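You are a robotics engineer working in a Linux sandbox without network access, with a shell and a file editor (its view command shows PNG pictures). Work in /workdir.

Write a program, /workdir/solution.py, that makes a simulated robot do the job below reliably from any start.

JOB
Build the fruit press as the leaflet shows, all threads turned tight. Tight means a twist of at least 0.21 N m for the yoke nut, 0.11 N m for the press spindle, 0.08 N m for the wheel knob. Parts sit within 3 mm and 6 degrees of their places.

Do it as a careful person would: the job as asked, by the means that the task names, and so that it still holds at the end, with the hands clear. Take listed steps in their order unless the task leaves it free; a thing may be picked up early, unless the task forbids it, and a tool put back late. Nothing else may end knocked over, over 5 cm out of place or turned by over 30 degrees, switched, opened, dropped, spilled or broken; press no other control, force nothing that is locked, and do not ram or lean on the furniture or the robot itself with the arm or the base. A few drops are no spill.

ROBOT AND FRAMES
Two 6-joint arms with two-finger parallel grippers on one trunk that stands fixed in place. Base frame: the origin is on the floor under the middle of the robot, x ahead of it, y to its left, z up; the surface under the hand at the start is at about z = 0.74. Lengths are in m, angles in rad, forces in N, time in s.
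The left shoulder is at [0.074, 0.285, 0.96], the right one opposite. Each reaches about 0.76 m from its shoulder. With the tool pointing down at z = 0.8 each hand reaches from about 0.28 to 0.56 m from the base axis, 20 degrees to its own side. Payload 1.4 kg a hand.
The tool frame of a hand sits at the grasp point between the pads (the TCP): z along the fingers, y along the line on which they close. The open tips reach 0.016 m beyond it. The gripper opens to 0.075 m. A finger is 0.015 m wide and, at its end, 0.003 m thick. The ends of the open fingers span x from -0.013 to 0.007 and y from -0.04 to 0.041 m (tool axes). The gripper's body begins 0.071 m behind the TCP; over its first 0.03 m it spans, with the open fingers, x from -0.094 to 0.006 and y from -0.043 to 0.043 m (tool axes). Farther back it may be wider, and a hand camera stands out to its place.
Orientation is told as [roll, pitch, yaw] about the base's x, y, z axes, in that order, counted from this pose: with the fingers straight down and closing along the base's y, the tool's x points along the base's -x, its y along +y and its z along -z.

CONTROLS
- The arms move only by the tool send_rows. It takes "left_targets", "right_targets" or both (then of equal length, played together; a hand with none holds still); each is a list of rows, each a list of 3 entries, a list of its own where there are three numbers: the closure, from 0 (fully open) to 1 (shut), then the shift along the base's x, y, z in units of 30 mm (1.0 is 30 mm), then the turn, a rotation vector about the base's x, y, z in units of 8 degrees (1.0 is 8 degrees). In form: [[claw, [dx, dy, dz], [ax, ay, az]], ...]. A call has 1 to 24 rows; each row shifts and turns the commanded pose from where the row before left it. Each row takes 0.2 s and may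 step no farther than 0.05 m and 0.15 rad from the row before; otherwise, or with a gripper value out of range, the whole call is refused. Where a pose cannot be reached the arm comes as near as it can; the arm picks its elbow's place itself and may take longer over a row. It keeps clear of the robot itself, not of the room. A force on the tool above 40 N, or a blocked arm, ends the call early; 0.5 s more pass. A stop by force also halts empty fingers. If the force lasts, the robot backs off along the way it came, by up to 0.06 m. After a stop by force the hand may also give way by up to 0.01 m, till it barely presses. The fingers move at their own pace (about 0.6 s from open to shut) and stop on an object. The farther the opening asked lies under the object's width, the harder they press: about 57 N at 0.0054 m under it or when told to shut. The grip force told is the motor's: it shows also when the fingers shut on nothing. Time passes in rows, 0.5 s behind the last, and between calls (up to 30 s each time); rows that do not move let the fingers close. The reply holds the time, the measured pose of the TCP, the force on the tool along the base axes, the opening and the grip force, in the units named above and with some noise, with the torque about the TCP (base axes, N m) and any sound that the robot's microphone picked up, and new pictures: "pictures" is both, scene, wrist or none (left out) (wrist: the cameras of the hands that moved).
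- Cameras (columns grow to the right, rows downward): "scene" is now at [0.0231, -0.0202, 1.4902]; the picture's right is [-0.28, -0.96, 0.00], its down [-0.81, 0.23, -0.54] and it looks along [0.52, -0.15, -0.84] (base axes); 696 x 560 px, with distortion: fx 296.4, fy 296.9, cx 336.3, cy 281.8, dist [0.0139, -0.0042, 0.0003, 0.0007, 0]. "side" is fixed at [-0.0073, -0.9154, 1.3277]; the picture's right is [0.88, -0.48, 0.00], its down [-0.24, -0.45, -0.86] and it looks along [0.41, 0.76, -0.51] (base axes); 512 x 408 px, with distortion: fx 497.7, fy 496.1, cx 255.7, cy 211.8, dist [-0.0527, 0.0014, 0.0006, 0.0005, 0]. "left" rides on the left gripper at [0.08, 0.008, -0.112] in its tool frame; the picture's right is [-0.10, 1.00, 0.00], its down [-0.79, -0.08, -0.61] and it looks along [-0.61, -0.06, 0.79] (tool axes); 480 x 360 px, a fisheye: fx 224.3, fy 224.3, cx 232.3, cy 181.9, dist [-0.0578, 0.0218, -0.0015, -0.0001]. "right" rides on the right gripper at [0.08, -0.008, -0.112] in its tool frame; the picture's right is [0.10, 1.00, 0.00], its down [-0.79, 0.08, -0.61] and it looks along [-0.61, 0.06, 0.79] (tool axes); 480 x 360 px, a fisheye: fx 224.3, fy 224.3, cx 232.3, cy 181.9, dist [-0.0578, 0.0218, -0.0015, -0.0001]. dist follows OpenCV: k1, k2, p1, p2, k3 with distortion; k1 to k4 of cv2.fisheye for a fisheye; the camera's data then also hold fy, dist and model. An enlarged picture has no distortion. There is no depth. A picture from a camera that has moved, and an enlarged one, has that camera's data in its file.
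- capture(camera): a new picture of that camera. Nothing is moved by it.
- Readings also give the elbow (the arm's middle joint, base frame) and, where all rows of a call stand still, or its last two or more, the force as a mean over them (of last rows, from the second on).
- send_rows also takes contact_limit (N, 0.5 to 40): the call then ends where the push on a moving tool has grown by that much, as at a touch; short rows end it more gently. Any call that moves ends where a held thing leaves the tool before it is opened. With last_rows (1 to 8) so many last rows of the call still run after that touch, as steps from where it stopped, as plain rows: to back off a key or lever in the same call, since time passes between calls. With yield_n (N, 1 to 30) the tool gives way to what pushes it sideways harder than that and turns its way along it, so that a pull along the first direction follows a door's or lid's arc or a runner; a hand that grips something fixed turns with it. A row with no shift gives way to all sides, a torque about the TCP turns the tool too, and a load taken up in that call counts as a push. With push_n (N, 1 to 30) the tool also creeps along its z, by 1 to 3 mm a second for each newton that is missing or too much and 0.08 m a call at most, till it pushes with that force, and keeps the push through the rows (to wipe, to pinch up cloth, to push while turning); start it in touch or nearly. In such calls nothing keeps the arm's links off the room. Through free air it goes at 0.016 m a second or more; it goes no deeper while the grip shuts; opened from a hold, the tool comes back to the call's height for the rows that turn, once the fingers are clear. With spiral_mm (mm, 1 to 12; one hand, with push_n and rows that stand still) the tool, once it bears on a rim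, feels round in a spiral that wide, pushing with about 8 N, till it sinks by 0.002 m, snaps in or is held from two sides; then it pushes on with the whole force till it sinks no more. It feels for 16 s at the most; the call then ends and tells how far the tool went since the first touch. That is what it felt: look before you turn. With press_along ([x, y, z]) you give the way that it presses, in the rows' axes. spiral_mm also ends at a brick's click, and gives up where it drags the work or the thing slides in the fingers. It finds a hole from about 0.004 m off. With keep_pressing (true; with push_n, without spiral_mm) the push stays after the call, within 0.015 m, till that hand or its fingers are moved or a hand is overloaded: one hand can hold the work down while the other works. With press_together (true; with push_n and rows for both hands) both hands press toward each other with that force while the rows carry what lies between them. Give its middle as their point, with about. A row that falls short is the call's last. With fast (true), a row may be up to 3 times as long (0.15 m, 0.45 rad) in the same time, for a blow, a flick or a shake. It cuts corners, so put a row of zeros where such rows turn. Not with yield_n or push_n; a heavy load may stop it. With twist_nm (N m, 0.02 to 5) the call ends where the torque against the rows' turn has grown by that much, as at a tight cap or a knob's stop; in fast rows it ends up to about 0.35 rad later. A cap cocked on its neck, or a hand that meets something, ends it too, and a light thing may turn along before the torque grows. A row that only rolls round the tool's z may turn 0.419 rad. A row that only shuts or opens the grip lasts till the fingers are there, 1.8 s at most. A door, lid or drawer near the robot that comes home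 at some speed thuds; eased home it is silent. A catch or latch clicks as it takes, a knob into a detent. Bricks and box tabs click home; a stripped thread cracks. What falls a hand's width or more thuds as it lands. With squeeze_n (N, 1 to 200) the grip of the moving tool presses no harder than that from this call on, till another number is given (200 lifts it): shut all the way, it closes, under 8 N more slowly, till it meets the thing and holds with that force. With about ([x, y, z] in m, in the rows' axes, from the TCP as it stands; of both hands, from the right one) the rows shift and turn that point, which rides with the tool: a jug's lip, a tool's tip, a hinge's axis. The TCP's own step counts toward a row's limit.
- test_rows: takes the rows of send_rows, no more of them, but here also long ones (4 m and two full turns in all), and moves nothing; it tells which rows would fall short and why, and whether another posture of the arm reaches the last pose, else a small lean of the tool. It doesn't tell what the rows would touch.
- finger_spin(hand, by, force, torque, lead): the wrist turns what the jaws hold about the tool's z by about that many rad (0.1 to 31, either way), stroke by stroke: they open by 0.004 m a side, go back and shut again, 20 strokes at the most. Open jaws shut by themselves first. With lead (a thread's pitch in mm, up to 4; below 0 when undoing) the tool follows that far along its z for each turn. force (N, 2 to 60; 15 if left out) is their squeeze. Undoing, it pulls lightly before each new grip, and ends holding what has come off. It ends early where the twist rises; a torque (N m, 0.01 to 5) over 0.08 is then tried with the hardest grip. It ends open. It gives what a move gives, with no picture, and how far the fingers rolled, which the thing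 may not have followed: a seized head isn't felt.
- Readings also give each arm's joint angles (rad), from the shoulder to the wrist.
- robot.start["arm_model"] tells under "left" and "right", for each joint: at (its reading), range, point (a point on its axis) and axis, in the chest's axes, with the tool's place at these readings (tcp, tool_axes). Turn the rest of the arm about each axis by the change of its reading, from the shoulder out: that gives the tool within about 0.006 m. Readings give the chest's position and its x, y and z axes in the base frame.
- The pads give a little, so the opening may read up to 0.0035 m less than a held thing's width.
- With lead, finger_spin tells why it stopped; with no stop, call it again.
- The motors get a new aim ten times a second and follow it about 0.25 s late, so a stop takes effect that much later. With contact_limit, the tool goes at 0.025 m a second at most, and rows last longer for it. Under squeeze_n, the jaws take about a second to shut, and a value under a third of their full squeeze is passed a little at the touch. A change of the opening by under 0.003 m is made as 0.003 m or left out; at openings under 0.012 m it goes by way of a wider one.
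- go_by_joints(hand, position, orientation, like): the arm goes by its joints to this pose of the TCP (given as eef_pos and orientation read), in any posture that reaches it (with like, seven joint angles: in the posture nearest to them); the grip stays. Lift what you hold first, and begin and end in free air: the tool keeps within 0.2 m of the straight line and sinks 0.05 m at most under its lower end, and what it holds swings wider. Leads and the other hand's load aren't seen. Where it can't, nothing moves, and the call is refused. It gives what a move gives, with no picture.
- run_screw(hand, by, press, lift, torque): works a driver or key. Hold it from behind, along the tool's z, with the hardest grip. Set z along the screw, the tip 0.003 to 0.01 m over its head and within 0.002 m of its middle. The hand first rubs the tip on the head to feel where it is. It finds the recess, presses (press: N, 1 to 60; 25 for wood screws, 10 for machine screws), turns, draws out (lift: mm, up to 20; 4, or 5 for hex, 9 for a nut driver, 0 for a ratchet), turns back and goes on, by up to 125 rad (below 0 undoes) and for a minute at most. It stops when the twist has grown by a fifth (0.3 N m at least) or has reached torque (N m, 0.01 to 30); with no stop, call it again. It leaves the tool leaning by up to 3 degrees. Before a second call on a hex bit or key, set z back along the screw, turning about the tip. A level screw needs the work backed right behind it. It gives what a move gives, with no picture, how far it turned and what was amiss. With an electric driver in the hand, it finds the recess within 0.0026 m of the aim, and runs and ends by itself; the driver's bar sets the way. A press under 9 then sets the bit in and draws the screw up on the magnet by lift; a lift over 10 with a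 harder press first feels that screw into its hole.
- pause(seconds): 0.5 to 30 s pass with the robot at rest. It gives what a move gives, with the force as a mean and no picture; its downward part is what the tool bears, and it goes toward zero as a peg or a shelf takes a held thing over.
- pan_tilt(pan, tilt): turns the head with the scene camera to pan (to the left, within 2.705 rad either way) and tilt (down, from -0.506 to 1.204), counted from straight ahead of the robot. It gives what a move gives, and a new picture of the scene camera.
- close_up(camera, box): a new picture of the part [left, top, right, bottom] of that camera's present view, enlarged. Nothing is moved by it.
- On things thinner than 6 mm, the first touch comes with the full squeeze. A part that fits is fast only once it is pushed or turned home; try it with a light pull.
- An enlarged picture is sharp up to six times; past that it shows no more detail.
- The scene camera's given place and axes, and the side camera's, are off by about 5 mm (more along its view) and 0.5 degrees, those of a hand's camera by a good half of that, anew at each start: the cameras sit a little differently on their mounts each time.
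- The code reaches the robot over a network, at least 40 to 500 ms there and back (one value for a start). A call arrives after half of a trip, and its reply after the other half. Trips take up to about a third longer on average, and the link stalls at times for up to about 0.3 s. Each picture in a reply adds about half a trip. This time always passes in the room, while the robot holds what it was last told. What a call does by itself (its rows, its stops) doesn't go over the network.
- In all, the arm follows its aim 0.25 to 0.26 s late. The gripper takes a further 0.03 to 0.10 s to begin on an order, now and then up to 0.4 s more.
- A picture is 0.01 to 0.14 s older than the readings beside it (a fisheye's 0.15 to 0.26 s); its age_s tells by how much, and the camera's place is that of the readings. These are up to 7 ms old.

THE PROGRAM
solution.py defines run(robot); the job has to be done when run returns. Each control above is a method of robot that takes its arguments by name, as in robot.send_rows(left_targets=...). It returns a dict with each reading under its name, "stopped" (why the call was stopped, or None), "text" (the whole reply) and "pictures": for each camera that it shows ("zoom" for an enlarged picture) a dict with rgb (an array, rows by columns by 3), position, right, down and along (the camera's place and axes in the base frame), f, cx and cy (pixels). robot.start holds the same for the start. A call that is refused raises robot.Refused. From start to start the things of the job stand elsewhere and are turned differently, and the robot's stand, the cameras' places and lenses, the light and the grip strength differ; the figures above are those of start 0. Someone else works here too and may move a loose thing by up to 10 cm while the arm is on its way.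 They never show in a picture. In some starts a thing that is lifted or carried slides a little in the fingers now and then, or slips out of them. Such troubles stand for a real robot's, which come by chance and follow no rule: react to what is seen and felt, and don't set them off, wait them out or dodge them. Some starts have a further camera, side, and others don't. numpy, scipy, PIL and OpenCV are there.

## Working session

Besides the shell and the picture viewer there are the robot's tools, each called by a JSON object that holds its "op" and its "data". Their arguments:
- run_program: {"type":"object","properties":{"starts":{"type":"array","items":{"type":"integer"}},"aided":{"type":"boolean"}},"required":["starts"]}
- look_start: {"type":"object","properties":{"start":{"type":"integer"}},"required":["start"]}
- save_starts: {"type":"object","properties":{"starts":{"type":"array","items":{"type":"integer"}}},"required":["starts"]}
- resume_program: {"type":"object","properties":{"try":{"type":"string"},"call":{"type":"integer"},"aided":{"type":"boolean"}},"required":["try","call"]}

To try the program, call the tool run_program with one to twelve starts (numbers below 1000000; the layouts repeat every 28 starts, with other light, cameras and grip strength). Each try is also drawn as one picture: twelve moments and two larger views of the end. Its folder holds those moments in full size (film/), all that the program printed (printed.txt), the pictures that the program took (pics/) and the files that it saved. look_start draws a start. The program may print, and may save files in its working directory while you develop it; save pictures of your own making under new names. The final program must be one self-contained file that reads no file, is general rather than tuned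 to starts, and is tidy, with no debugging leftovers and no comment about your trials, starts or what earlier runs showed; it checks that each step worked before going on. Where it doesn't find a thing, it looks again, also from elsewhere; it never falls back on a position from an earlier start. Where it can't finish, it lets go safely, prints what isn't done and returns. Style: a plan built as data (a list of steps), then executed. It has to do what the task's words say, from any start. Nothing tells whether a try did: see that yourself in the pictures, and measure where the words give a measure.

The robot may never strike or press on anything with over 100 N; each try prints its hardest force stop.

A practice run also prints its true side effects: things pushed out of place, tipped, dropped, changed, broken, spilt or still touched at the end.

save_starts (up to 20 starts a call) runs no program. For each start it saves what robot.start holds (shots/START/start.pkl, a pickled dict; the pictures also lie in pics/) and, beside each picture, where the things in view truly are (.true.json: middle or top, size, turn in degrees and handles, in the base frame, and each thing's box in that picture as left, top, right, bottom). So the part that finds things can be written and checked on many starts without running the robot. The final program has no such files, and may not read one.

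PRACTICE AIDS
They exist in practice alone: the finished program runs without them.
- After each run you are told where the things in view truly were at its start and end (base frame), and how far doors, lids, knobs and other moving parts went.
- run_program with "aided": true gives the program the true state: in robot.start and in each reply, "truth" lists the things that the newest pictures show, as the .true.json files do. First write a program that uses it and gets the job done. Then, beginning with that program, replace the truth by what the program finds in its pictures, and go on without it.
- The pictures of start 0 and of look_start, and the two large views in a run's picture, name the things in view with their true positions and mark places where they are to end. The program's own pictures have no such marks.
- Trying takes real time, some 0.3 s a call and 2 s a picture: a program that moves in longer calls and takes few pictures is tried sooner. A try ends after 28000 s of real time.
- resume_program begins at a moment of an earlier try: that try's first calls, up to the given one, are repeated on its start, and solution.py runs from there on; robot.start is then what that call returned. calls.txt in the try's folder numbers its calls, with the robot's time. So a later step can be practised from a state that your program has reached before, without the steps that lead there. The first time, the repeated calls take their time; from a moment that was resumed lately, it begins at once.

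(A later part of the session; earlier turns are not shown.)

```bash
cd /workdir; cat src/f_world.py src/g_head.py src/e_survey.py
```

```text
# ---------------------------------------------------------------- what is where

def doubt(shift_mm, turn_deg):
    return np.r_[np.broadcast_to(shift_mm, 3) * MM, np.broadcast_to(turn_deg, 3) * DEG]


LEAST_DOUBT = doubt(0.25, 0.15)
ON_TABLE = doubt((2.5, 2.5, 0), (0, 0, 2))
ROBOT_BODY = Shape([prism(rectangle(200, 840), 880, 920, place=at(60), show='')]
                   + [prism(45, 920, 1000, place=at(60, side), show='') for side in (-300, 300)])


@dataclass(eq=False)
class Thing:
    name: str
    kind: Kind
    support: 'Thing' = None     # what it rests on; None for the table
    local: np.ndarray = None    # its pose there; None while it is held or not found
    slack: np.ndarray = None    # how freely it lies there
    doubt: np.ndarray = None    # how far its pose may be off
    sighting: Item = None       # how it fitted the last picture
    tight: bool = False

    @property
    def shown(self):
        return self.sighting is not None and self.sighting.fits

    @property
    def pose(self):
        return self.support.pose @ self.local if self.support else self.local

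    @property
    def stack(self):
        """From what lies on the table up to the thing itself."""
        return (self.support.stack if self.support else []) + [self]

    @property
    def located(self):
        return all(thing.local is not None for thing in self.stack)

    @property
    def middle(self):
        return apply(self.pose, self.kind.shape.centre)

    def put(self, T, support, slack):
        self.support, self.local = support, inv(support.pose) @ T if support else T
        self.slack = self.doubt = slack

    def loosen(self, share):
        self.doubt = np.maximum(self.doubt, share * self.slack)

    def freedom(self):
        doubts = self.doubt.copy()
        upright = tilt_of(self.pose) < 20 * DEG
        if upright and (not self.kind.looks or doubts[5] > 20 * DEG):
            doubts[5] = 0
        return Freedom(self.pose if upright else pose(self.middle), np.diag(doubts)[:, doubts > 0])


class Terrain:
    """The height of whatever stands on and around the table, as seen from straight above."""
    CORNER, CELLS, UNIT = np.array([-0.2, -0.95]), (1200, 1800), 0.25 * MM

    def __init__(self, floor, placed):
        self.heights, self.widened = floor.copy(), {}
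        for shape, T in placed:
            for solid in shape.solids:
                corners = (apply(T, solid.skin)[:, :2] - self.CORNER) / MM
                low = np.maximum(corners.min(0).astype(int) - 1, 0)
                high = np.minimum(corners.max(0).astype(int) + 3, self.CELLS)
                x, y = np.meshgrid(*(self.CORNER[k] + np.arange(low[k], high[k]) * MM for k in (0, 1)), indexing='ij')
                patch = self.heights[low[0]:high[0], low[1]:high[1]]
                patch[:] = np.maximum(patch, (solid.heights(T, x, y) - TABLE_Z) / self.UNIT)

    def above(self, points, margin):
        """How far the points lie above the highest thing within the margin (mm) around them."""
        cell = 1 if margin <= 8 else 3 if margin <= 20 else 6
        if margin not in self.widened:
            coarse = cv2.dilate(self.heights, np.ones((cell, cell)))[::cell, ::cell]
            across = 2 * int(round(margin / cell)) + 1
            self.widened[margin] = cv2.dilate(coarse, cv2.getStructuringElement(cv2.MORPH_ELLIPSE, (across, across)))
        heights = self.widened[margin]
        index = np.clip((points[..., :2] - self.CORNER) / (cell * MM) + 0.5, 0, np.array(heights.shape) - 1).astype(int)
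        return points[..., 2] - TABLE_Z - heights[index[..., 0], index[..., 1]] * self.UNIT

    def clear(self, points, margin, below=None):
        return self.above(points, margin).min() > (margin if below is None else below) * MM


class World:
    """The things of the job, and the room around them."""

    def __init__(self):
        self.base, self.rack, self.holder = Thing('press base', BASE), Thing('rack', RACK), Thing('holder', HOLDER)
        self.staves = [Thing(f'stave {k + 1}', STAVE, self.rack, slot, doubt((0.5, 2, 0), (0.5, 1, 1)), np.zeros(6))
                       for k, slot in enumerate(RACK_SLOTS)]
        self.spindle = Thing('spindle', SPINDLE, self.holder, at(z=HOLDER_FLOOR),
                             doubt((0.7, 0.7, 0.4), 2), doubt((0.3, 0.3, 0), (1, 1, 45)))
        self.sieve, self.hoop, self.block = Thing('sieve', SIEVE), Thing('hoop', HOOP), Thing('press block', BLOCK)
        self.cap, self.yoke, self.wheel = Thing('thrust cap', CAP), Thing('yoke', YOKE), Thing('hand wheel', WHEEL)
        self.nuts, self.knob = [Thing('first nut', NUT), Thing('second nut', NUT)], Thing('knob', KNOB)
        self.things = [self.base, self.rack, self.sieve, self.hoop, self.block, self.yoke, self.holder, self.wheel,
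                       self.cap, *self.nuts, self.knob, self.spindle, *self.staves]
        self.floor = np.zeros(Terrain.CELLS, np.int16)
        self.table = self.spare = None

    def located(self, but=()):
        return [thing for thing in self.things if thing.located and not set(thing.stack) & set(but)]

    def homes(self, thing):
        """The places that are made to keep a thing of this kind."""
        if thing.kind is STAVE:
            return [Place(self.rack, slot, ((16 * MM, MM),)) for slot in RACK_SLOTS]
        return [Place(self.holder, at(z=HOLDER_FLOOR), ((26 * MM, 0.6 * MM),))] if thing.kind is SPINDLE else []

    def terrain(self, but=(), more=(), walls=True):
        return Terrain(self.floor * walls, [(thing.kind.shape, thing.pose) for thing in self.located(but)] + list(more))

    def read_room(self, view):
        """Finds the table; what stands behind its last visible part counts as a wall."""
        cell = 5
        x, y = np.meshgrid(*(Terrain.CORNER[k] + np.arange(2, Terrain.CELLS[k], cell) * MM for k in (0, 1)),
                           indexing='ij')
        points, eye = np.c_[x.ravel(), y.ravel(), np.full(x.size, TABLE_Z + MM)], view.pose[:3, 3]
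        pixels, palette = view.project(points), Palette(view)
        shows = ((palette.mask(['table']) > 0.25) & (palette.light > -0.9)).astype(np.uint8)
        columns, rows = np.clip(pixels, 0, view.size - 1).round().astype(int).T
        bare = cv2.morphologyEx(shows, cv2.MORPH_OPEN, np.ones((3, 3)))[rows, columns] & view.inside(pixels)
        bare &= ~hidden(points, eye, [Item(ROBOT_BODY, np.eye(4))]) & (points[:, 0] > 0.1)
        covered = hidden(points, eye, [Item(thing.kind.shape, thing.pose) for thing in self.located()])
        covered = cv2.dilate(covered.reshape(x.shape).astype(np.uint8), np.ones((5, 5)))
        labels = cv2.connectedComponents(cv2.morphologyEx(bare.reshape(x.shape) | covered, cv2.MORPH_OPEN,
                                                          np.ones((5, 5))), connectivity=4)[1].ravel()
        table = labels == np.bincount(labels[labels > 0]).argmax()
        away = norm(points[:, :2] - eye[:2], axis=1)
        sector = np.degrees(np.arctan2(points[:, 1] - eye[1], points[:, 0] - eye[0])).round().astype(int) % 360
        farthest = np.zeros(360)
        np.maximum.at(farthest, sector[table], away[table])
        beyond = (away > farthest[sector] + 0.005) & (farthest[sector] > 0)
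        walls = np.kron(beyond.reshape(x.shape), np.ones((cell, cell))) * 0.6 / Terrain.UNIT
        self.floor = Terrain(walls.astype(np.int16), [(ROBOT_BODY, np.eye(4))]).heights
        self.table = points[table] - UP * MM
        if self.located():
            planes = ConvexHull(np.vstack([apply(thing.pose, thing.kind.shape.skin[::5])[:, :2]
                                           for thing in self.located()])).equations
            table &= (points[:, :2] @ planes[:, :2].T + planes[:, 2]).max(1) < 0.05
            self.spare = cv2.distanceTransform(table.reshape(x.shape).astype(np.uint8), cv2.DIST_L2, 5) * cell * MM

    def room_around(self, points):
        """How much safe table there is around the points."""
        index = np.clip((points[..., :2] - Terrain.CORNER) / (5 * MM), 0, np.array(self.spare.shape) - 1).astype(int)
        return self.spare[index[..., 0], index[..., 1]]

    def in_view(self, view, but=()):
        def shows(thing):
            toward = thing.middle - view.pose[:3, 3]
            return (toward @ view.pose[:3, 2] > -thing.kind.shape.radius
                    and view.inside(view.project(apply(thing.pose, thing.kind.shape.skin[::7]))).any())
        return [thing for thing in self.located(but) if shows(thing)]

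    def screens(self, view, but=()):
        return [Item(thing.kind.shape, thing.pose) for thing in self.in_view(view, but)] + [Item(ROBOT_BODY, np.eye(4))]

    def fit(self, view, camera, screens=(), wanted=()):
        """Fits the camera and the things in view to a picture, and takes over what fitted well.

        The wanted things are searched for one by one if need be. Gives the fit, or None where nothing fitted."""
        things, screens = self.in_view(view), [*screens, Item(ROBOT_BODY, np.eye(4))]
        for thing in self.things:
            thing.sighting = None
        if not things:
            return None
        free = {below: below.freedom() for thing in things for below in thing.stack}
        items = {thing: Item(thing.kind.shape, thing.pose, tuple(free[below] for below in thing.stack))
                 for thing in things}

        def fit_of(some, after=None):
            others = [Item(thing.kind.shape, thing.pose) for thing in things if thing not in some]
            return Fit(view, [items[thing] for thing in some], camera, screens + others, after)

        def fitting():
            return [thing for thing in things if items[thing].fits]
        rigid = Fit(view, [Item(thing.kind.shape, thing.pose) for thing in things], camera, screens).search()
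        fit = fit_of(things).start_from(rigid).refine((6, 3.5, 2))
        fit = fit_of(fitting()).start_from(fit).refine((3, 2)) if fitting() else None
        for thing in wanted:
            if thing in things and items[thing].seen >= 12 and thing not in fitting():
                alone = fit_of([thing], fit).search()
                fit = alone if thing in fitting() else fit
        moves = {}
        for thing, item in items.items():
            thing.sighting = item
        for thing in {below for thing in fitting() for below in thing.stack}:
            moves[thing] = inv(thing.pose) @ fit.moved(free[thing]) @ thing.pose
        for thing, move in moves.items():
            left = np.sqrt(free[thing].spread ** 2 @ np.diag(fit.covariance)[fit.columns[free[thing]]])
            thing.local = thing.local @ move
            thing.doubt = np.where(left > 0, np.maximum(left, np.minimum(LEAST_DOUBT, thing.doubt)), thing.doubt)
        return fit

    def group(self, thing):
        """The shape and the colours of a thing with all that rests on it."""
        def relative(other):
            return np.eye(4) if other is thing else relative(other.support) @ other.local
        members = [other for other in self.things if thing in other.stack
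                   and all(link.local is not None for link in other.stack[len(thing.stack):])]
        if len(members) == 1:
            return thing.kind.shape, thing.kind.colours, thing.kind.looks
        return (Shape([solid.moved(relative(other)) for other in members for solid in other.kind.shape.solids]),
                {colour for other in members for colour in other.kind.colours}, 1)

    def best_turn(self, view, shape, T, turns, screens, doubts):
        """Fits a shape at T with each of the turns about its z; gives the best item, with its fitted pose."""
        items = []
        for turn in turns:
            start = T @ at(R=rz(turn))
            item = Item(shape, start, (Freedom(pose(T[:3, 3]), np.diag(doubts)[:, doubts > 0]),))
            item.pose = Fit(view, [item], None, screens).refine((6, 4, 2.5)).pose_of(item)
            items.append(item)
        return max(items, key=lambda item: item.match)

    def find_turn(self, thing, view, screens):
        """Tries a thing at all its turns in a picture that shows it from near by."""
        turns = np.arange(thing.kind.twins) * 2 * np.pi / thing.kind.twins / thing.kind.looks
        doubts = np.r_[thing.doubt[:5], 5 * DEG]
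        item = self.best_turn(view, thing.kind.shape, thing.pose, turns, self.screens(view, [thing]) + screens, doubts)
        if item.fits:
            thing.put(item.pose, thing.support, doubts)

    def find(self, thing, view, palette, screens=(), fallen=False):
        """Looks for a thing all over the table in a picture; true where it is found."""
        shape, colours, looks = self.group(thing)
        mask, screens = palette.mask(colours), self.screens(view, [thing]) + list(screens)
        terrain, places = self.terrain([thing], walls=False), ground_grid(0.008)
        places = places[terrain.above(places, 6) > -MM]
        doubts, best = doubt((3, 3, 0), (0, 0, 4)), (0.0, None, None)
        for rest in (np.eye(4), *(thing.kind.rests if fallen else ())):
            upright = rest[2, 2] > 0.99
            for T in candidates(view, mask, shape, rest, looks if upright else 1, places):
                item = self.best_turn(view, shape, T, [0], screens, doubts)
                share = colour_share(view, mask, shape, item.pose, rest, screens)
                whole = Fit(view, [Item(shape, item.pose)]).count()
                free = np.mean(terrain.above(apply(item.pose, shape.skin), 0) > -2 * MM)
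                if DEBUG: print(thing.name,item.pose[:2,3],round(item.match,2),round(share,2),item.seen,whole,round(free,2))
                if item.seen > 0.4 * whole and share > 0.3 and free > 0.85 and item.match + 0.4 * share > best[0]:
                    best = (item.match + 0.4 * share, item, upright)
        _, item, upright = best
        if item and upright and thing.kind.twins > 1:
            turns = np.arange(thing.kind.twins) * 2 * np.pi / thing.kind.twins / max(looks, 1)
            item = self.best_turn(view, shape, item.pose, turns, screens, doubts)
        if item is None or item.match < LEAST_MATCH[thing.kind]:
            return False
        thing.put(item.pose, None, ON_TABLE)
        return True


# ---------------------------------------------------------------- the head camera

class Head:
    """Surveys the table. The arms have to be out of the way."""
    TILE = np.array([232, 187])      # px of the whole picture that one enlarged picture covers

    def __init__(self, robot, world):
        self.robot, self.world = robot, world
        self.error, self.doubt = np.eye(4), doubt(5, 0.5)

    def _view(self, picture):
        view = View(picture)
        view.pose = view.pose @ self.error
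        return view

    def whole(self):
        return self._view(self.robot.capture(camera='scene')['pictures']['scene'])

    def enlarged(self, whole, points):
        """An enlarged picture that holds all these points."""
        pixels = whole.project(points)
        low, high = np.maximum(pixels.min(0) - 8, 0), np.minimum(pixels.max(0) + 8, whole.size)
        counts = np.ceil((high - low) / (self.TILE - 4)).astype(int)
        first = np.clip((low + high - counts * (self.TILE - 4)) / 2, 0, None)
        corners = [np.minimum(first + np.array(index) * (self.TILE - 4), whole.size - self.TILE)
                   for index in np.ndindex(*counts)]
        return self._view(stitched([self.robot.close_up(camera='scene', box=np.r_[corner, corner + self.TILE].tolist())
                                    ['pictures']['zoom'] for corner in corners]))

    def align(self, view):
        """Fits the camera and the known things to a picture."""
        camera = Freedom(view.pose, np.diag(self.doubt))
        fit = self.world.fit(view, camera)
        if fit:
            aligned = fit.moved(camera) @ view.pose
            self.error, view.pose, self.doubt = self.error @ inv(view.pose) @ aligned, aligned, doubt(4, 0.4)

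    def survey(self):
        """Checks the things that lie on the table, and looks all over it for those that are not where they were."""
        world, whole, first = self.world, self.whole(), self.world.table is None
        if first:
            world.read_room(whole)
        near = np.min([norm(world.table[:, :2] - SHOULDER[hand][:2], axis=1) for hand in HANDS], 0) < 0.76
        view = self.enlarged(whole, world.table[near & (np.abs(world.table[:, 1]) < 0.7)])
        self.align(view)
        doubted = {thing: thing.local for thing in world.located() if thing.support is None
                   and thing.sighting and thing.sighting.seen >= 12 and thing.sighting.match < 0.35}
        for thing in doubted:
            thing.local = None
        palette = Palette(view)
        for thing in world.things:
            if thing.support is None and thing.local is None:
                if world.find(thing, view, palette, fallen=not first):
                    thing.loosen(3)
                else:
                    thing.local = doubted.get(thing)
        if first:
            self.align(view)
            whole.pose = view.pose
            world.read_room(whole)


# ---------------------------------------------------------------- finding things in a wide picture

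def ground_grid(step, z=TABLE_Z):
    """Points on the table's plane, as far as any arm reaches."""
    x, y = np.meshgrid(np.arange(0.08, 0.9, step), np.arange(-0.8, 0.8, step), indexing='ij')
    points = np.c_[x.ravel(), y.ravel(), np.full(x.size, z)]
    return points[np.min([norm(points[:, :2] - SHOULDER[hand][:2], axis=1) for hand in HANDS], 0) < 0.8]


def stitched(tiles):
    """One picture out of enlarged pictures from one place."""
    f = np.mean([tile['f'] for tile in tiles])
    boxes = np.array([(np.array([[0, 0], tile['rgb'].shape[1::-1]]) - [tile['cx'], tile['cy']]) * f / tile['f']
                      for tile in tiles])
    low = boxes[:, 0].min(0)
    size = tuple((boxes[:, 1].max(0) - low).astype(int).tolist())
    rgb = np.zeros((size[1], size[0], 3), np.uint8)
    for tile, box in zip(tiles, boxes):
        warp = np.c_[np.eye(2) * f / tile['f'], box[0] - low]
        cv2.warpAffine(tile['rgb'], warp, size, rgb, cv2.INTER_CUBIC, cv2.BORDER_TRANSPARENT)
    return {**tiles[0], 'rgb': rgb, 'f': f, 'cx': -low[0], 'cy': -low[1]}


class Palette:
    """The colours of a picture, counted from that of the table, which is what most of the work area shows."""

    def __init__(self, view):
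        self.masks = {}
        logs = np.log(cv2.GaussianBlur(view.rgb.astype(np.float32), (0, 0), 1.0) + 3)
        self.chroma, self.light = logs[..., [0, 2]] - logs[..., 1:2], logs[..., 1]
        pixels = view.project(ground_grid(0.008))
        columns, rows = pixels[view.inside(pixels)].round().astype(int).T
        lit = self.light[rows, columns] > np.percentile(self.light[rows, columns], 80) - 0.6
        chroma, light = self.chroma[rows, columns][lit], self.light[rows, columns][lit]
        blueness = chroma[:, 1] - chroma[:, 0]
        table = np.abs(blueness - np.percentile(blueness, 80)) < 0.07
        self.chroma -= np.median(chroma[table], 0)
        self.light -= np.median(light[table])

    def mask(self, names):
        """How much each pixel is like one of these colours, which bright light may bleach."""
        if not self.masks.keys() >= set(names):
            for name in set(names) - self.masks.keys():
                colour, spread = np.float32(COLOURS[name][:2]), COLOURS[name][2]
                strength = np.clip(self.chroma @ colour / max(colour @ colour, 1e-6), COLOURS[name][3], 1.3)
                stray = ((self.chroma - strength[..., None] * colour) ** 2).sum(2)
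                self.masks[name] = np.exp(-0.5 * stray / (spread * (0.5 + 0.5 * strength)) ** 2)
                if name == 'black':
                    self.masks[name] *= self.light < cv2.blur(self.light, (61, 61)) - 0.3
        return np.max([self.masks[name] for name in names], 0)


def outline_from_above(shape, rest):
    """Edge points, points on the top, and points on the table around it, for a shape that lies in the pose rest."""
    edges = np.c_[apply(rest, shape.edges[:, :3]), shape.edges[:, 3:] @ rest[:3, :3].T]
    eye = apply(inv(rest), UP * 5)
    edges = edges[~shape.hides(shape.edges[:, :3], eye) & (np.abs(edges[:, 5]) < 0.7)]
    skin = apply(rest, shape.skin)
    low, high = skin.min(0)[:2] - 0.012, skin.max(0)[:2] + 0.012
    x, y = np.random.default_rng(0).uniform(low, high, (1500, 2)).T
    z = np.max([solid.heights(rest, x, y) for solid in shape.solids], 0)
    tops, beside = np.c_[x, y, z][z > 0], np.c_[x, y, 0 * x][z <= 0]
    return edges[np.linspace(0, len(edges) - 1, 70).astype(int)], tops[:40], beside[:25]


def candidates(view, mask, shape, rest, looks, places, count=4):
    """The likeliest poses of a shape on the table, by its colour's mask and by the picture's edges."""
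    edges, tops, beside = outline_from_above(shape, rest)
    reach = norm(tops[:, :2], axis=1).max()
    turns = [rz(yaw) for yaw in (np.arange(0, 2 * np.pi / looks, min(0.25, 0.005 / reach)) if looks else [0])]
    places = places[view.inside(view.project(places))]
    if not len(places):
        return []
    maps, mask = view.edge_maps(), np.pad(mask, 1)

    def scores(places, turns, by_edges):
        pixels, slopes = (a.astype(np.float32) for a in view.slopes(places))

        def cells(points):
            where = (slopes.reshape(-1, 3) @ points.T.astype(np.float32)).reshape(len(places), 2, -1) + pixels[..., None]
            return tuple(np.clip(where[:, k] + 1.5, 0, view.size[k] + 1).astype(np.int32) for k in (1, 0))
        rows = []
        for turn in turns:
            rows.append(0.4 * mask[cells(tops @ turn.T)].mean(1) - 0.4 * mask[cells(beside @ turn.T)].mean(1))
            if by_edges:
                along = slopes @ turn @ edges[:, 3:].T
                direction = np.round(np.arctan2(along[:, 0], -along[:, 1]) / (np.pi / 8)).astype(int) % 8
                rows[-1] += maps[(direction, *cells(edges[:, :3] @ turn.T))].mean(1)
        return np.array(rows)
    places = places[np.argsort(-scores(places, turns[::4], False).max(0))[:500]]
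    places = (places[:, None] + np.array(list(itertools.product((-2, 2), (-2, 2), (0,)))) * MM).reshape(-1, 3)
    table, found = scores(places, turns, True), []
    for _ in range(count):
        turn, place = np.unravel_index(table.argmax(), table.shape)
        found.append(pose(places[place], turns[turn]) @ rest)
        table[:, norm(places - places[place], axis=1) < min(0.5 * reach, 0.012)] = -9
    return found


def colour_share(view, mask, shape, T, rest, screens):
    """How much of the visible top of a shape at T has its colour."""
    points = apply(T @ inv(rest), outline_from_above(shape, rest)[1])
    pixels = view.project(points[~hidden(points, view.pose[:3, 3], screens)])
    return mask[tuple(pixels[view.inside(pixels)].round().astype(int).T[::-1])].sum() / max(len(pixels), 10)
```

```bash
cd /workdir; cat src/d_vision.py; sed -n 1,173p src/a_geometry.py | grep -n "^def \|^class \|^[A-Z_]* *=" ; cat dev/lib.py; cat dev/sm.py; cat dev/ed.py; cat dev/crop.py; cat solution.py
```

```text
# ---------------------------------------------------------------- pictures

class View:
    """A picture with its camera."""

    def __init__(self, picture):
        self.rgb = picture['rgb']
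        self.size = np.array(self.rgb.shape[1::-1])
        self.focal = np.array([picture['f'], picture.get('fy', picture['f'])])
        self.centre = np.array([picture['cx'], picture['cy']])
        self.model, self.dist = picture.get('model'), picture.get('dist')
        u, _, v = np.linalg.svd(np.c_[picture['right'], picture['down'], picture['along']])
        self.pose = pose(picture['position'], u @ v)
        smooth = cv2.GaussianBlur(self.rgb.astype(np.float32), (0, 0), 0.7)
        self.gx = cv2.Sobel(smooth, cv2.CV_32F, 1, 0, scale=1 / 8)
        self.gy = cv2.Sobel(smooth, cv2.CV_32F, 0, 1, scale=1 / 8)
        self.faint = max(1.5, 1.7 * np.median(np.sqrt((self.gx ** 2 + self.gy ** 2).sum(2))[::3, ::3]))
        self._edge_maps = {}

    def _pixels(self, local):
        k = self.dist
        if self.model == 'fisheye':
            r = norm(local[..., :2], axis=-1, keepdims=True) + 1e-12
            angle = np.arctan2(r, local[..., 2:])
            plane = local[..., :2] / r * angle * np.polyval([*k[::-1], 1], angle ** 2)
        else:
            plane = local[..., :2] / np.maximum(local[..., 2:], 1e-3)
            if self.model == 'radial':
                a, b = plane[..., :1], plane[..., 1:]
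                r2 = np.minimum(a * a + b * b, 3)
                plane = plane * (1 + k[0] * r2 + k[1] * r2 * r2) + np.concatenate(
                    [2 * k[2] * a * b + k[3] * (r2 + 2 * a * a), k[2] * (r2 + 2 * b * b) + 2 * k[3] * a * b], -1)
        return plane * self.focal + self.centre

    def project(self, points):
        return self._pixels((np.asarray(points, float) - self.pose[:3, 3]) @ self.pose[:3, :3])

    def slopes(self, points):
        """The points' pixels, and how these move with the points (n by 2 by 3)."""
        pixels = self.project(points)
        return pixels, np.stack([(self.project(points + step) - pixels) / 1e-5 for step in np.eye(3) * 1e-5], -1)

    def inside(self, pixels, border=3):
        within = ((pixels >= border) & (pixels <= self.size - 1 - border)).all(-1)
        if self.model == 'fisheye':
            within &= norm((pixels - self.centre) / self.focal, axis=-1) < 1.02
        return within

    def colours(self, pixels):
        where = np.clip(np.round(pixels).astype(int), 0, self.size - 1)
        return self.rgb[where[..., 1], where[..., 0]].astype(float)

    def _strength(self, across2, along2):
        power = np.maximum(across2 - 2 * along2, 0)
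        return power / (power + 4 * self.faint ** 2) * (power > self.faint ** 2)

    def edges_across(self, pixels, normals, reach, keep=4):
        """The strongest edges on a line through each pixel: their offsets along the normal, and strengths."""
        steps = np.arange(-reach - 1, reach + 1.01, 0.5, dtype=np.float32)
        grid = (pixels[:, None] + steps[:, None] * normals[:, None]).astype(np.float32)
        gx, gy = (cv2.remap(g, grid, None, cv2.INTER_CUBIC) for g in (self.gx, self.gy))
        nx, ny = normals[:, :1, None].astype(np.float32), normals[:, 1:, None].astype(np.float32)
        across, along = ((gx * nx + gy * ny) ** 2).sum(2), ((gy * nx - gx * ny) ** 2).sum(2)
        before, here, after = across[:, :-2], across[:, 1:-1], across[:, 2:]
        strength = self._strength(here, along[:, 1:-1]) * ((here >= before) & (here > after))
        where = steps[1:-1] + 0.25 * (after - before) / np.maximum(2 * here - before - after, 1e-6)
        best = np.argsort(-strength * (1 - 0.3 * (steps[1:-1] / reach) ** 2), 1)[:, :keep]
        return np.take_along_axis(where, best, 1).clip(-99, 99), np.take_along_axis(strength, best, 1)

    def edge_maps(self, width=3):
        """For eight directions, how much each pixel's neighbourhood stands out by an edge across that direction."""
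        if width not in self._edge_maps:
            xx, xy, yy = (self.gx ** 2).sum(2), (self.gx * self.gy).sum(2), (self.gy ** 2).sum(2)
            maps = []
            for angle in np.arange(8) * np.pi / 8:
                c, s = np.float32(np.cos(angle)), np.float32(np.sin(angle))
                across = c * c * xx + 2 * c * s * xy + s * s * yy
                edges = self._strength(across, 1.5 * (xx + yy - across)).astype(np.float32)
                near = cv2.GaussianBlur(cv2.dilate(edges, np.ones((width, width))), (0, 0), width / 3)
                maps.append(near - 0.5 * cv2.blur(near, (7 * width, 7 * width)))
            self._edge_maps[width] = np.pad(np.array(maps), ((0, 0), (1, 1), (1, 1)))
        return self._edge_maps[width]


# ---------------------------------------------------------------- fitting models to a picture

@dataclass(eq=False)
class Freedom:
    """How far something may lie from where it is thought to be: columns of spread are twists in the pivot frame."""
    pivot: np.ndarray
    spread: np.ndarray

    def motion(self, amounts):
        return self.pivot @ offset(self.spread @ amounts) @ inv(self.pivot)

    def rates(self, points):
        """How the points move with each column (n by 3 by columns)."""
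        shifts, turns = self.pivot[:3, :3] @ self.spread[:3], self.pivot[:3, :3] @ self.spread[3:]
        return shifts + np.cross(turns.T, (points - self.pivot[:3, 3])[:, None]).transpose(0, 2, 1)


def freedom(pivot, shift_mm, turn_deg):
    spread = np.diag(np.r_[np.broadcast_to(shift_mm, 3) * MM, np.broadcast_to(turn_deg, 3) * DEG])
    return Freedom(pivot, spread[:, spread.any(0)])


@dataclass(eq=False)
class Item:
    """A shape in a fit. It moves with its freedoms; one that rides on the hand keeps its place in the picture."""
    shape: Shape
    pose: np.ndarray
    freedoms: tuple = ()
    rides: bool = False
    seen: int = 0            # edge points in view
    match: float = 0.0       # share of them that lie on an edge of the picture
    weakest: float = 0.0     # the same for the direction of edges that fits worst

    @property
    def fits(self):
        return self.seen >= 12 and min(self.match / 0.48, self.weakest / 0.36) >= self.shape.clarity


def hidden(points, eye, items):
    """Which points the items hide from the eye."""
    behind = np.zeros(len(points), bool)
    for item in items:
        back = inv(item.pose)
        behind[~behind] = item.shape.hides(apply(back, points[~behind]), apply(back, eye))
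    return behind


class Fit:
    """Moves a camera and some items, within their freedoms, till the items' edges lie on those of a picture."""
    SPACING = 3.0            # px between edge points
    NOISE = 1.2              # px; allows for errors that neighbouring points share

    def __init__(self, view, items, camera=None, screens=(), after=None):
        """after: a fit of other items to the same picture, whose result is taken as given."""
        self.view, self.items, self.camera, self.screens = view, items, camera, list(screens)
        self.columns, count = (dict(after.columns), len(after.amounts)) if after else ({}, 0)
        for free in ([camera] if camera else []) + [f for item in items for f in item.freedoms]:
            if free not in self.columns:
                self.columns[free] = slice(count, count + free.spread.shape[1])
                count += free.spread.shape[1]
        self.amounts, self.covariance, self.score = np.zeros(count), np.eye(count), 0.0
        if after:
            known = len(after.amounts)
            self.amounts[:known], self.covariance[:known, :known] = after.amounts, after.covariance
        self.expected, self.sureness = self.amounts.copy(), inv(self.covariance)

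    def start_from(self, other):
        for free in self.columns.keys() & other.columns.keys():
            self.amounts[self.columns[free]] = other.amounts[other.columns[free]]
        return self

    def moved(self, free):
        return free.motion(self.amounts[self.columns[free]]) if free else np.eye(4)

    def pose_of(self, item):
        """The item's fitted pose; for one that rides, as it would be with the camera unmoved."""
        T = item.pose
        for free in item.freedoms[::-1]:
            T = self.moved(free) @ T
        return T

    def _apparent(self, item):
        return self.pose_of(item) if item.rides else inv(self.moved(self.camera)) @ self.pose_of(item)

    def _sample(self):
        """Picks the edge points that are in view."""
        eye, poses = self.view.pose[:3, 3], [self._apparent(item) for item in self.items + self.screens]
        local, owner = [], []
        for index, (item, T) in enumerate(zip(self.items, poses)):
            edges = item.shape.edges_from(apply(inv(T), eye))
            scale = self.view.focal[0] / norm(apply(T, item.shape.centre) - eye)
            edges = edges[::max(1, int(round(self.SPACING / (scale * EDGE_STEP))))]
            points = apply(T, edges[:, :3])
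            rays = (points - eye) / norm(points - eye, axis=1, keepdims=True)
            good = self.view.inside(self.view.project(points)) & (rays @ self.view.pose[:3, 2] > 0.2)
            good &= np.abs((rays * (edges[:, 3:] @ T[:3, :3].T)).sum(1)) < 0.96
            local.append(edges[good])
            owner.append(np.full(good.sum(), index))
        self.local, self.owner = np.vstack(local), np.concatenate(owner)
        visible = ~hidden(self._points()[0], eye, [Item(item.shape, T) for item, T in zip(self.items + self.screens, poses)])
        self.local, self.owner = self.local[visible], self.owner[visible]
        return len(self.owner) >= 8

    def count(self):
        """How many edge points are in view."""
        self._sample()
        return len(self.owner)

    def _points(self):
        poses = np.array([self._apparent(item) for item in self.items])[self.owner]
        return (np.einsum('nij,nj->ni', poses[:, :3, :3], self.local[:, :3]) + poses[:, :3, 3],
                np.einsum('nij,nj->ni', poses[:, :3, :3], self.local[:, 3:]))

    def _linearise(self):
        """The points' pixels, the edges' normals there, and how the pixels move with the amounts."""
        points, directions = self._points()
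        pixels, slopes = self.view.slopes(points)
        along = np.einsum('nij,nj->ni', slopes, directions)
        normals = np.c_[-along[:, 1], along[:, 0]] / (norm(along, axis=1, keepdims=True) + 1e-12)
        rates = np.zeros((len(points), 3, len(self.amounts)))
        camera = self.moved(self.camera)
        for index, item in enumerate(self.items):
            mine = np.flatnonzero(self.owner == index)
            for free in item.freedoms if len(mine) else ():
                rates[mine, :, self.columns[free]] = (free.rates(points[mine]) if item.rides else
                                                      camera[:3, :3].T @ free.rates(apply(camera, points[mine])))
        if self.camera:
            fixed = ~np.array([item.rides for item in self.items])[self.owner]
            rates[fixed, :, self.columns[self.camera]] = -self.camera.rates(points[fixed])
        return pixels, normals, slopes @ rates

    def refine(self, reaches=(5, 2.5), resample=True):
        """Pulls the edges onto those of the picture, from as many pixels away as the first reach."""
        for reach in reaches:
            if resample and not self._sample():
                self.score = 0.0
                for item in self.items:
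                    item.seen, item.match, item.weakest = 0, 0.0, 0.0
                return self
            pixels, normals, rates = self._linearise()
            where, strength = self.view.edges_across(pixels, normals, reach)
            J, start = np.einsum('ni,nik->nk', normals, rates), self.amounts.copy()
            for width in np.geomspace(reach / 1.7, 0.7, 7):
                misses = where - (J @ (self.amounts - start))[:, None]
                pull = strength * np.exp(-0.5 * (misses / width) ** 2)
                weight = pull.sum(1) / (pull.sum(1) + 0.15) / max(self.NOISE, width) ** 2
                miss = (pull * misses).sum(1) / (pull.sum(1) + 1e-9)
                information = J.T @ (J * weight[:, None]) + self.sureness
                self.amounts = self.amounts + np.linalg.solve(
                    information, J.T @ (weight * miss) - self.sureness @ (self.amounts - self.expected))
        self.covariance = inv(information)
        misses = where - (J @ (self.amounts - start))[:, None]
        self.hits = (np.minimum(2 * strength, 1) * np.exp(-0.5 * (misses / 0.9) ** 2)).max(1)
        surprise = self.amounts - self.expected
        self.score = self.hits.sum() - 0.25 * len(self.hits) - 0.5 * surprise @ self.sureness @ surprise
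        facing = (normals @ [np.cos(np.arange(12) * np.pi / 12), np.sin(np.arange(12) * np.pi / 12)]) ** 4
        for index, item in enumerate(self.items):
            mine = self.owner == index
            item.seen, item.match = mine.sum(), self.hits[mine].sum() / max(mine.sum(), 1)
            item.weakest = ((self.hits[mine] @ facing[mine] + 4 * item.match) / (facing[mine].sum(0) + 4)).min()
        return self

    def search(self, tries=4, budget=12000):
        """Tries a grid over the freedoms that move the picture most, then refines the best places."""
        if not self._sample():
            return self.refine()
        pixels, normals, rates = (a[::max(1, len(self.owner) // 350)] for a in self._linearise())
        spread = np.linalg.cholesky(inv(self.sureness))
        _, sizes, ways = np.linalg.svd(rates.reshape(-1, len(spread)) @ spread / np.sqrt(len(pixels)), False)
        step = 2.0
        while np.prod(2 * np.floor(2.7 * sizes / step) + 1) > budget:
            step *= 1.1
        counts = np.floor(2.7 * sizes / step).astype(int)
        used = np.flatnonzero(counts)
        if not len(used):
            return self.refine()
        grid = np.array(list(itertools.product(*(range(-n, n + 1) for n in counts[used]))), float)
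        strides = spread @ ways[used].T * step / sizes[used]
        sigmas = norm(grid * step / sizes[used], axis=1)
        grid, sigmas = grid[sigmas < 3.3], sigmas[sigmas < 3.3]
        shifts = (rates @ strides).astype(np.float32) @ grid.T.astype(np.float32)
        columns, rows = (np.clip(shifts[:, k] + (pixels[:, k, None] + 1.5).astype(np.float32), 0,
                                 self.view.size[k] + 1).astype(np.int32) for k in (0, 1))
        direction = np.round(np.arctan2(normals[:, 1], normals[:, 0]) / (np.pi / 8)).astype(int) % 8
        maps = self.view.edge_maps(2 * int(max(1, step / 2.5)) + 1)
        scores = maps[direction[:, None], rows, columns].mean(0) - 0.002 * sigmas ** 2
        start, results, top = self.amounts, [], scores.max()
        for _ in range(tries):
            best = scores.argmax()
            if results and scores[best] < 0.7 * top:
                break
            self.amounts = start + strides @ grid[best]
            self.refine((max(4, 1.5 * step), max(3, 0.8 * step), 2.5), resample=False)
            results.append((self.score, self.amounts))
            scores[norm(grid - grid[best], axis=1) < 2.5] = -9
        self.amounts = max(results, key=lambda result: result[0])[1]
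        return self.refine((3, 2))

    @property
    def match(self):
        return sum(item.match * item.seen for item in self.items) / max(1, sum(item.seen for item in self.items))
17:MM = 0.001
18:DEG = np.pi / 180
19:UP = np.array([0.0, 0.0, 1.0])
20:TABLE_Z = 0.74
21:HANDS = ('left', 'right')
27:class Failed(Exception):
33:def rx(a):
38:def ry(a):
43:def rz(a):
48:def rexp(vector):
52:def rlog(R):
56:def pose(p=(0, 0, 0), R=None):
64:def flat(x, y, yaw=0.0, z=TABLE_Z):
68:def shifted(T, by):
72:def raised(T, by):
76:def apply(T, points):
80:def offset(twist):
84:def twist_of(T):
88:def adjoint(T):
94:def blend(A, B, share):
99:def yaw_of(T):
103:def tilt_of(T):
107:def wrap(angle, period=2 * np.pi):
111:def heading(angle):
115:def bearing(vector):
122:SHOULDER = {'left': np.array([0.06, 0.3, 0.96]), 'right': np.array([0.06, -0.3, 0.96])}
123:WRIST = np.array([0.044, 0.0, 0.1663])
125:STRAIGHT_ELBOW = np.pi / 2 - FOREARM_BEND
126:JOINT_LOW = np.array([-2.58, -1.5359, STRAIGHT_ELBOW + 0.15, -1.5359, -1.5359, -2.0595])
127:JOINT_HIGH = np.array([2.58, 2.0595, 3.0543, 1.5359, 1.5359, 2.0595])
130:def chain(hand, q):
144:def forward(hand, q):
148:def jacobian(hand, q):
154:def inverse(hand, T):
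171:def joint_room(q):
import sys,glob,json,pickle,time,os
for _f in sorted(glob.glob('/workdir/src/*.py')): exec(compile(open(_f).read(),_f,'exec'))
np.set_printoptions(precision=4,suppress=True,linewidth=170)
U=np.r_[[1000]*3,[57.3]*3]
def loadpic(path):
    if path.endswith('.png'): path=path[:-4]
    p=json.load(open(path+'.json')); p['rgb']=cv2.imread(path+'.png')[...,::-1].copy(); return p
def draw(F,k=2,gamma=0.7,im=None):
    if im is None: im=cv2.resize((255*(F.view.rgb[...,::-1]/255.)**gamma).astype('uint8'),None,fx=k,fy=k,interpolation=cv2.INTER_CUBIC)
    if len(getattr(F,'owner',[])):
        px=F.view.project(F._points()[0]); hits=F.hits if len(getattr(F,'hits',[]))==len(px) else np.zeros(len(px))
        for u,h in zip(px,hits):
            cv2.circle(im,tuple(int(v) for v in ((u+.5)*k-.5)*16),12,(0,255,0) if h>.5 else (0,0,255),-1,cv2.LINE_AA,4)
    return im
def truth(s): 
    out={}
    for f in glob.glob(f'/workdir/shots/{s}/pics/*.true.json'):
        t=json.load(open(f)); 
        for x in (t if isinstance(t,list) else t['things']): out[x['name'],tuple(x['centre'])]=x
    return list(out.values())
DEBUG=os.environ.get('DEBUG')
import sys,re
# compact summary of a run's log: one line per carry
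for d in sys.argv[1:]:
    print('==',d); cur=None; out=[]
    for l in open(d+'/log.txt'):
        m=re.match(r'\[(\d+)\] (.*)',l)
        if not m:
            if re.match(r'\w+[.\w]*: ',l): out.append('  !'+l.strip()[:150])
            continue
        n,t=int(m[1]),m[2]
        if t.startswith('CARRY'): cur=dict(n=n,looks=0,moves=0,put=None); out.append(f"{n} "+re.sub(r' (tilt|gaps|cost)','',t[6:].split(' to ')[0])+(' >table' if 'to table' in t else ' >home' if ('to rack' in t or 'to holder' in t) else ''))
        elif t.startswith('STATE put') and cur: cur['put']=n; cur['looks0']=cur['looks']; out[-1]+=f' put@{t.split()[4]}'
        elif t.startswith('STATE carry'): out[-1]+=f' @{t.split()[4]}'
        elif t.startswith('STATE screw'): out[-1]+=f' screw@{t.split()[4]}'
        elif t.startswith(' LOOK') and cur: cur['looks']+=1
        elif t.startswith('PLACED'): out[-1]+=f" calls {(cur['put'] or n)-cur['n']}+{n-(cur['put'] or n)} looks {cur['looks']} "+t[t.index('('):]
        elif t.startswith(('PULL','MISSING','FOUND','TEXT','missing','NOTE','SCREW')) and t!='missing []' and t.strip()!='TEXT None stops so far: 1': out.append(f'  {n} {t[:130]}')
    print('\n'.join(out))
def sub(f,a,b):
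    f='/workdir/src/'+f if '/' not in f else f
    s=open(f).read(); assert s.count(a)==1,(f,a,s.count(a)); open(f,'w').write(s.replace(a,b))
def between(f,a,b,new):
    f='/workdir/src/'+f if '/' not in f else f
    s=open(f).read(); assert s.count(a)==1,(f,a,s.count(a)); i=s.index(a); j=s.index(b,i+1) if b else len(s); open(f,'w').write(s[:i]+new+s[j:])
from wrap import *
# crop.py out  run:look:expr:half_mm[:o] ...   expr gives a world point from w (world), arm
ims=[]; os.chdir('/tmp')
for spec in sys.argv[2:]:
    r,n,e,h,*o=spec.split(';'); job,arm,a,k=replay('/workdir/runs/'+r,int(n)); v=job.look(arm,*a,**k); w=job.world
    held=lambda:arm.pose@arm.hold
    P=eval(e); P=P[:3,3] if P.ndim==2 else P; c=v.project(P); s=200/(float(h)*MM*v.focal[0]/norm(P-v.pose[:3,3]))
    M=np.array([[s,0,200-s*c[0]],[0,s,200-s*c[1]]]); im=cv2.warpAffine((255*(v.rgb[...,::-1]/255.)**.7).astype('uint8'),M,(400,400),flags=cv2.INTER_CUBIC)
    if o:
        F=Fit(v,[Item(t.kind.shape,t.pose) for t in w.in_view(v)]+([Item(arm.held.kind.shape,held())] if arm.held else []),None,arm.screens()); F._sample()
        for u in v.project(F._points()[0]): cv2.circle(im,tuple((((u-c)*s+200)*16).astype(int).tolist()),18,(255,0,255),-1,cv2.LINE_AA,4)
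    cv2.putText(im,n,(3,12),0,.45,(0,255,255)); ims.append(im)
while len(ims)%4 and len(ims)>4: ims.append(ims[0]*0)
cv2.imwrite('/workdir/v/'+sys.argv[1],np.vstack([np.hstack(ims[i:i+4]) for i in range(0,len(ims),4)]),[1,90])
import sys
sys.path.insert(0,'/workdir/dev')
from xscrew import *
def run(robot):
    try:
        job,(arm,grasp,place)=begin(robot); w=job.world; nut=arm.held
        arm.hold=arm.first_hold=shifted(arm.hold,np.array([-1.3,0,0])*MM)
        place=min(make_plan(w)[15].places,key=lambda p:norm(p.pose-place.pose))
        job.put(nut,Move(grasp,grasp,place,0))
        for step in make_plan(w)[16:17]: job.planner.move(step.thing,step.places)
    except Exception: crash()
```

```bash
cd /workdir; ls runs; ls v | head -100; df -h . | tail -1; grep -c . runs/018_start*/log.txt; python3 dev/sm.py runs/018_*
```

```text
002_start0
003_start0
004_start0
005_start0
006_start0
007_start0
008_start0
008_start1
008_start10
008_start11
008_start2
008_start3
008_start4
008_start5
008_start6
008_start7
008_start8
008_start9
009_start0
010_start0
010_start1
010_start2
010_start3
011_start12
011_start13
011_start14
011_start15
011_start16
011_start17
011_start18
011_start19
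012_start0
012_start3
012_start5
012_start7
013_start5
014_start2
014_start5
015_start2
016_start2
017_start0
017_start2
017_start3
017_start5
018_start0
018_start2
018_start3
018_start5
019_start3
020_start3
021_start3
022_start3
023_start3
024_start3
a.jpg
a.png
b.jpg
b.png
c.jpg
d1.png
d2.png
d3.png
m0.png
m1.png
m10.png
m11.png
m12.png
m13.png
m14.png
m15.png
m16.png
m17.png
m18.png
m19.png
m2.png
m3.png
m4.png
m5.png
m6.png
m7.png
m8.png
m9.png
s0.png
s1.png
s10.png
s11.png
s12.png
s13.png
s14.png
s15.png
s16.png
s17.png
s18.png
s19.png
s2.png
s3.png
s4.png
s5.png
s6.png
s7.png
s8.png
s9.png
/dev/vda        252G  3.1G   79G   4% /
runs/018_start0/log.txt:573
runs/018_start2/log.txt:131
runs/018_start3/log.txt:320
runs/018_start5/log.txt:286
== runs/018_start0
10 thrust cap right 0/0 10/10 0.9 >table @6 put@22 calls 12+8 looks 7 (-0.9 2.0 0.0 0.0 0.0 0.0)
30 knob right 0/0 10/10 0.9 >table @29 put@37 calls 7+8 looks 4 (-0.8 -1.0 0.0 0.0 0.0 -0.0)
  45 PULL (-116.1 -30.2 0.0)
  68 TEXT stopped in row 2 (right hand): the arm was blocked; the commanded pose is now the measured one stops so far: 1 | stopped in r
  71 TEXT None right hand out of reach, approached as far as the arm can: row 1 (row 1: the arm can't take that pose from this posture;
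  73 PULL (-18.2 -8.2 0.0)
93 sieve right 0/0 10/10 1.5 @92 put@100 calls 7+12 looks 5 (0.2 -0.4 -0.0 0.3 0.1 -0.0)
112 stave 10 right 0/0 10/10 1.4 @111 put@120 calls 8+12 looks 6 (-0.2 0.8 0.1 0.2 -0.3 2.2)
132 stave 9 right 0/0 10/10 1.2 @131 put@137 calls 5+12 looks 5 (0.2 0.4 -0.2 0.3 0.1 0.1)
149 stave 8 right 0/0 10/10 1.3 @148 put@156 calls 7+11 looks 5 (0.0 0.5 0.2 0.2 -0.2 0.3)
167 stave 7 right 10/10 10/10 1.4 @166 put@174 calls 7+14 looks 6 (1.8 0.3 0.0 -0.3 -1.9 -0.1)
188 stave 5 right 10/10 10/10 1.9 @187 put@195 calls 7+12 looks 5 (-0.3 0.4 -0.2 -0.1 0.5 0.5)
207 stave 6 right 10/10 10/10 1.4 @206 put@214 calls 7+12 looks 5 (-1.1 -0.2 0.1 -0.2 0.8 3.8)
226 stave 4 right 10/10 10/10 1.6 @225 put@232 calls 6+12 looks 5 (-0.3 -0.2 -0.1 0.1 -0.1 -0.7)
244 stave 3 right 0/0 10/10 1.8 @243 put@251 calls 7+11 looks 5 (0.0 0.2 -0.0 0.3 0.5 0.5)
262 stave 2 right 10/10 10/6 2.0 @261 put@268 calls 6+12 looks 5 (0.2 0.7 0.4 -0.1 -0.4 1.4)
280 stave 1 right 20/20 10/10 2.3 @279 put@286 calls 6+13 looks 5 (1.2 0.4 0.1 -0.3 -1.3 -1.9)
299 hoop left 50/50 10/10 8.9 @298
  304 TEXT None left hand out of reach, approached as far as the arm can: row 7 (row 7: the arm would meet the robot's body; short by 0. put@314 calls 15+11 looks 8 (2.5 -0.3 0.3 0.0 -0.2 -0.2)
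== runs/018_start2
  13 PULL (-29.8 3.2 0.0)
37 sieve right 0/0 10/10 1.0 @36 put@44 calls 7+10 looks 5 (0.3 0.6 0.1 0.0 -0.3 0.1)
54 stave 10 right 0/0 10/10 1.1 @53 put@61 calls 7+11 looks 5 (0.1 0.3 0.0 0.4 -0.3 0.1)
72 stave 9 right 0/0 10/10 1.2 @71
  79 NOTE mishap the stave 9 is not where it was
  79 MISSING stave 9
  !lib.Missing: the stave 9 is not where it was
  !lib.Failed: the stave 9 cannot be found
== runs/018_start3
13 thrust cap right 0/0 10/10 0.9 >table @6 put@25 calls 12+8 looks 7 (1.0 0.0 0.0 0.0 0.0 -0.0)
33 first nut right 20/20 10/10 2.4 >table @32 put@42 calls 9+8 looks 4 (-0.3 -3.7 0.0 0.0 0.0 -0.0)
50 second nut right 0/0 10/10 0.9 >table @49 put@57 calls 7+8 looks 4 (-2.9 -2.4 0.0 0.0 0.0 -0.0)
  65 PULL (-159.9 -5.1 0.0)
98 sieve left 10/10 10/10 1.2 @97 put@112 calls 14+11 looks 8 (0.3 -0.1 0.2 -0.3 -0.1 0.1)
123 press block right 20/20 10/10 2.2 @122 put@131 calls 8+12 looks 5 (2.3 -0.5 -0.3 -0.0 -0.9 -0.0)
143 thrust cap right 0/1 10/10 1.1 @142 put@149 calls 6+10 looks 5 (-1.0 -1.0 -0.7 0.5 1.3 -0.0)
159 yoke right 0/0 10/10 8.8 >table @158 put@165 calls 6+9 looks 4 (-0.1 -2.4 0.0 0.0 0.0 -1.1)
174 yoke right 10/10 10/10 1.9 @173
  176 TEXT None right hand out of reach, approached as far as the arm can: row 21 (row 21: joint 4 at its end (1 is at the shoulder); sh
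  177 TEXT None right hand out of reach, approached as far as the arm can: row 2 (row 2: joint 4 at its end (1 is at the shoulder); shor put@186 calls 12+11 looks 6 (1.5 -0.2 -2.4 0.1 -0.3 0.3)
197 yoke right 10/10 10/10 1.6 @196 put@204 calls 7+11 looks 6 (1.6 0.4 -2.6 0.2 -0.4 -0.0)
215 yoke right 10/10 10/10 1.6 @214 put@222 calls 7+12 looks 6 (-1.5 -0.0 -2.1 2.0 -1.8 0.3)
234 first nut right 0/0 10/10 1.3 @233 put@242 screw@250
  !KeyError: 'no screwing yet'
== runs/018_start5
13 sieve right 0/0 10/10 1.0 @6 put@25 calls 12+11 looks 8 (-0.7 0.1 -0.0 -0.1 -0.2 -0.0)
36 press block right 0/0 10/10 0.9 @35 put@43 calls 7+12 looks 5 (1.1 1.2 -0.5 -0.1 -0.2 -0.0)
55 thrust cap right 0/0 10/10 1.2 @54 put@63 calls 8+11 looks 6 (0.1 -1.2 -0.6 -1.1 0.9 0.0)
74 yoke right 0/0 10/10 1.2 @73 put@81 calls 7+12 looks 5 (0.5 -0.2 -2.9 -0.6 0.0 0.0)
93 yoke right 1/0 10/10 1.4 @92 put@100 put@109
  117 NOTE mishap the yoke does not go all the way down
117 yoke right 1/0 10/10 1.4 @116 put@123 calls 6+11 looks 5 (0.5 -0.5 -3.0 -0.4 -0.1 -0.0)
134 yoke right 0/0 10/10 1.4 @133 put@141 put@150
  158 NOTE mishap the yoke does not go all the way down
158 yoke right 1/0 10/10 1.4 @157 put@164 calls 6+11 looks 5 (0.6 -0.5 -2.9 -0.4 -0.1 0.0)
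175 yoke right 0/0 10/10 1.4 @174 put@182 put@201
  207 NOTE mishap the yoke does not go all the way down
  !lib.Failed: the yoke does not go all the way down
  !lib.Failed: the yoke does not go all the way down
```

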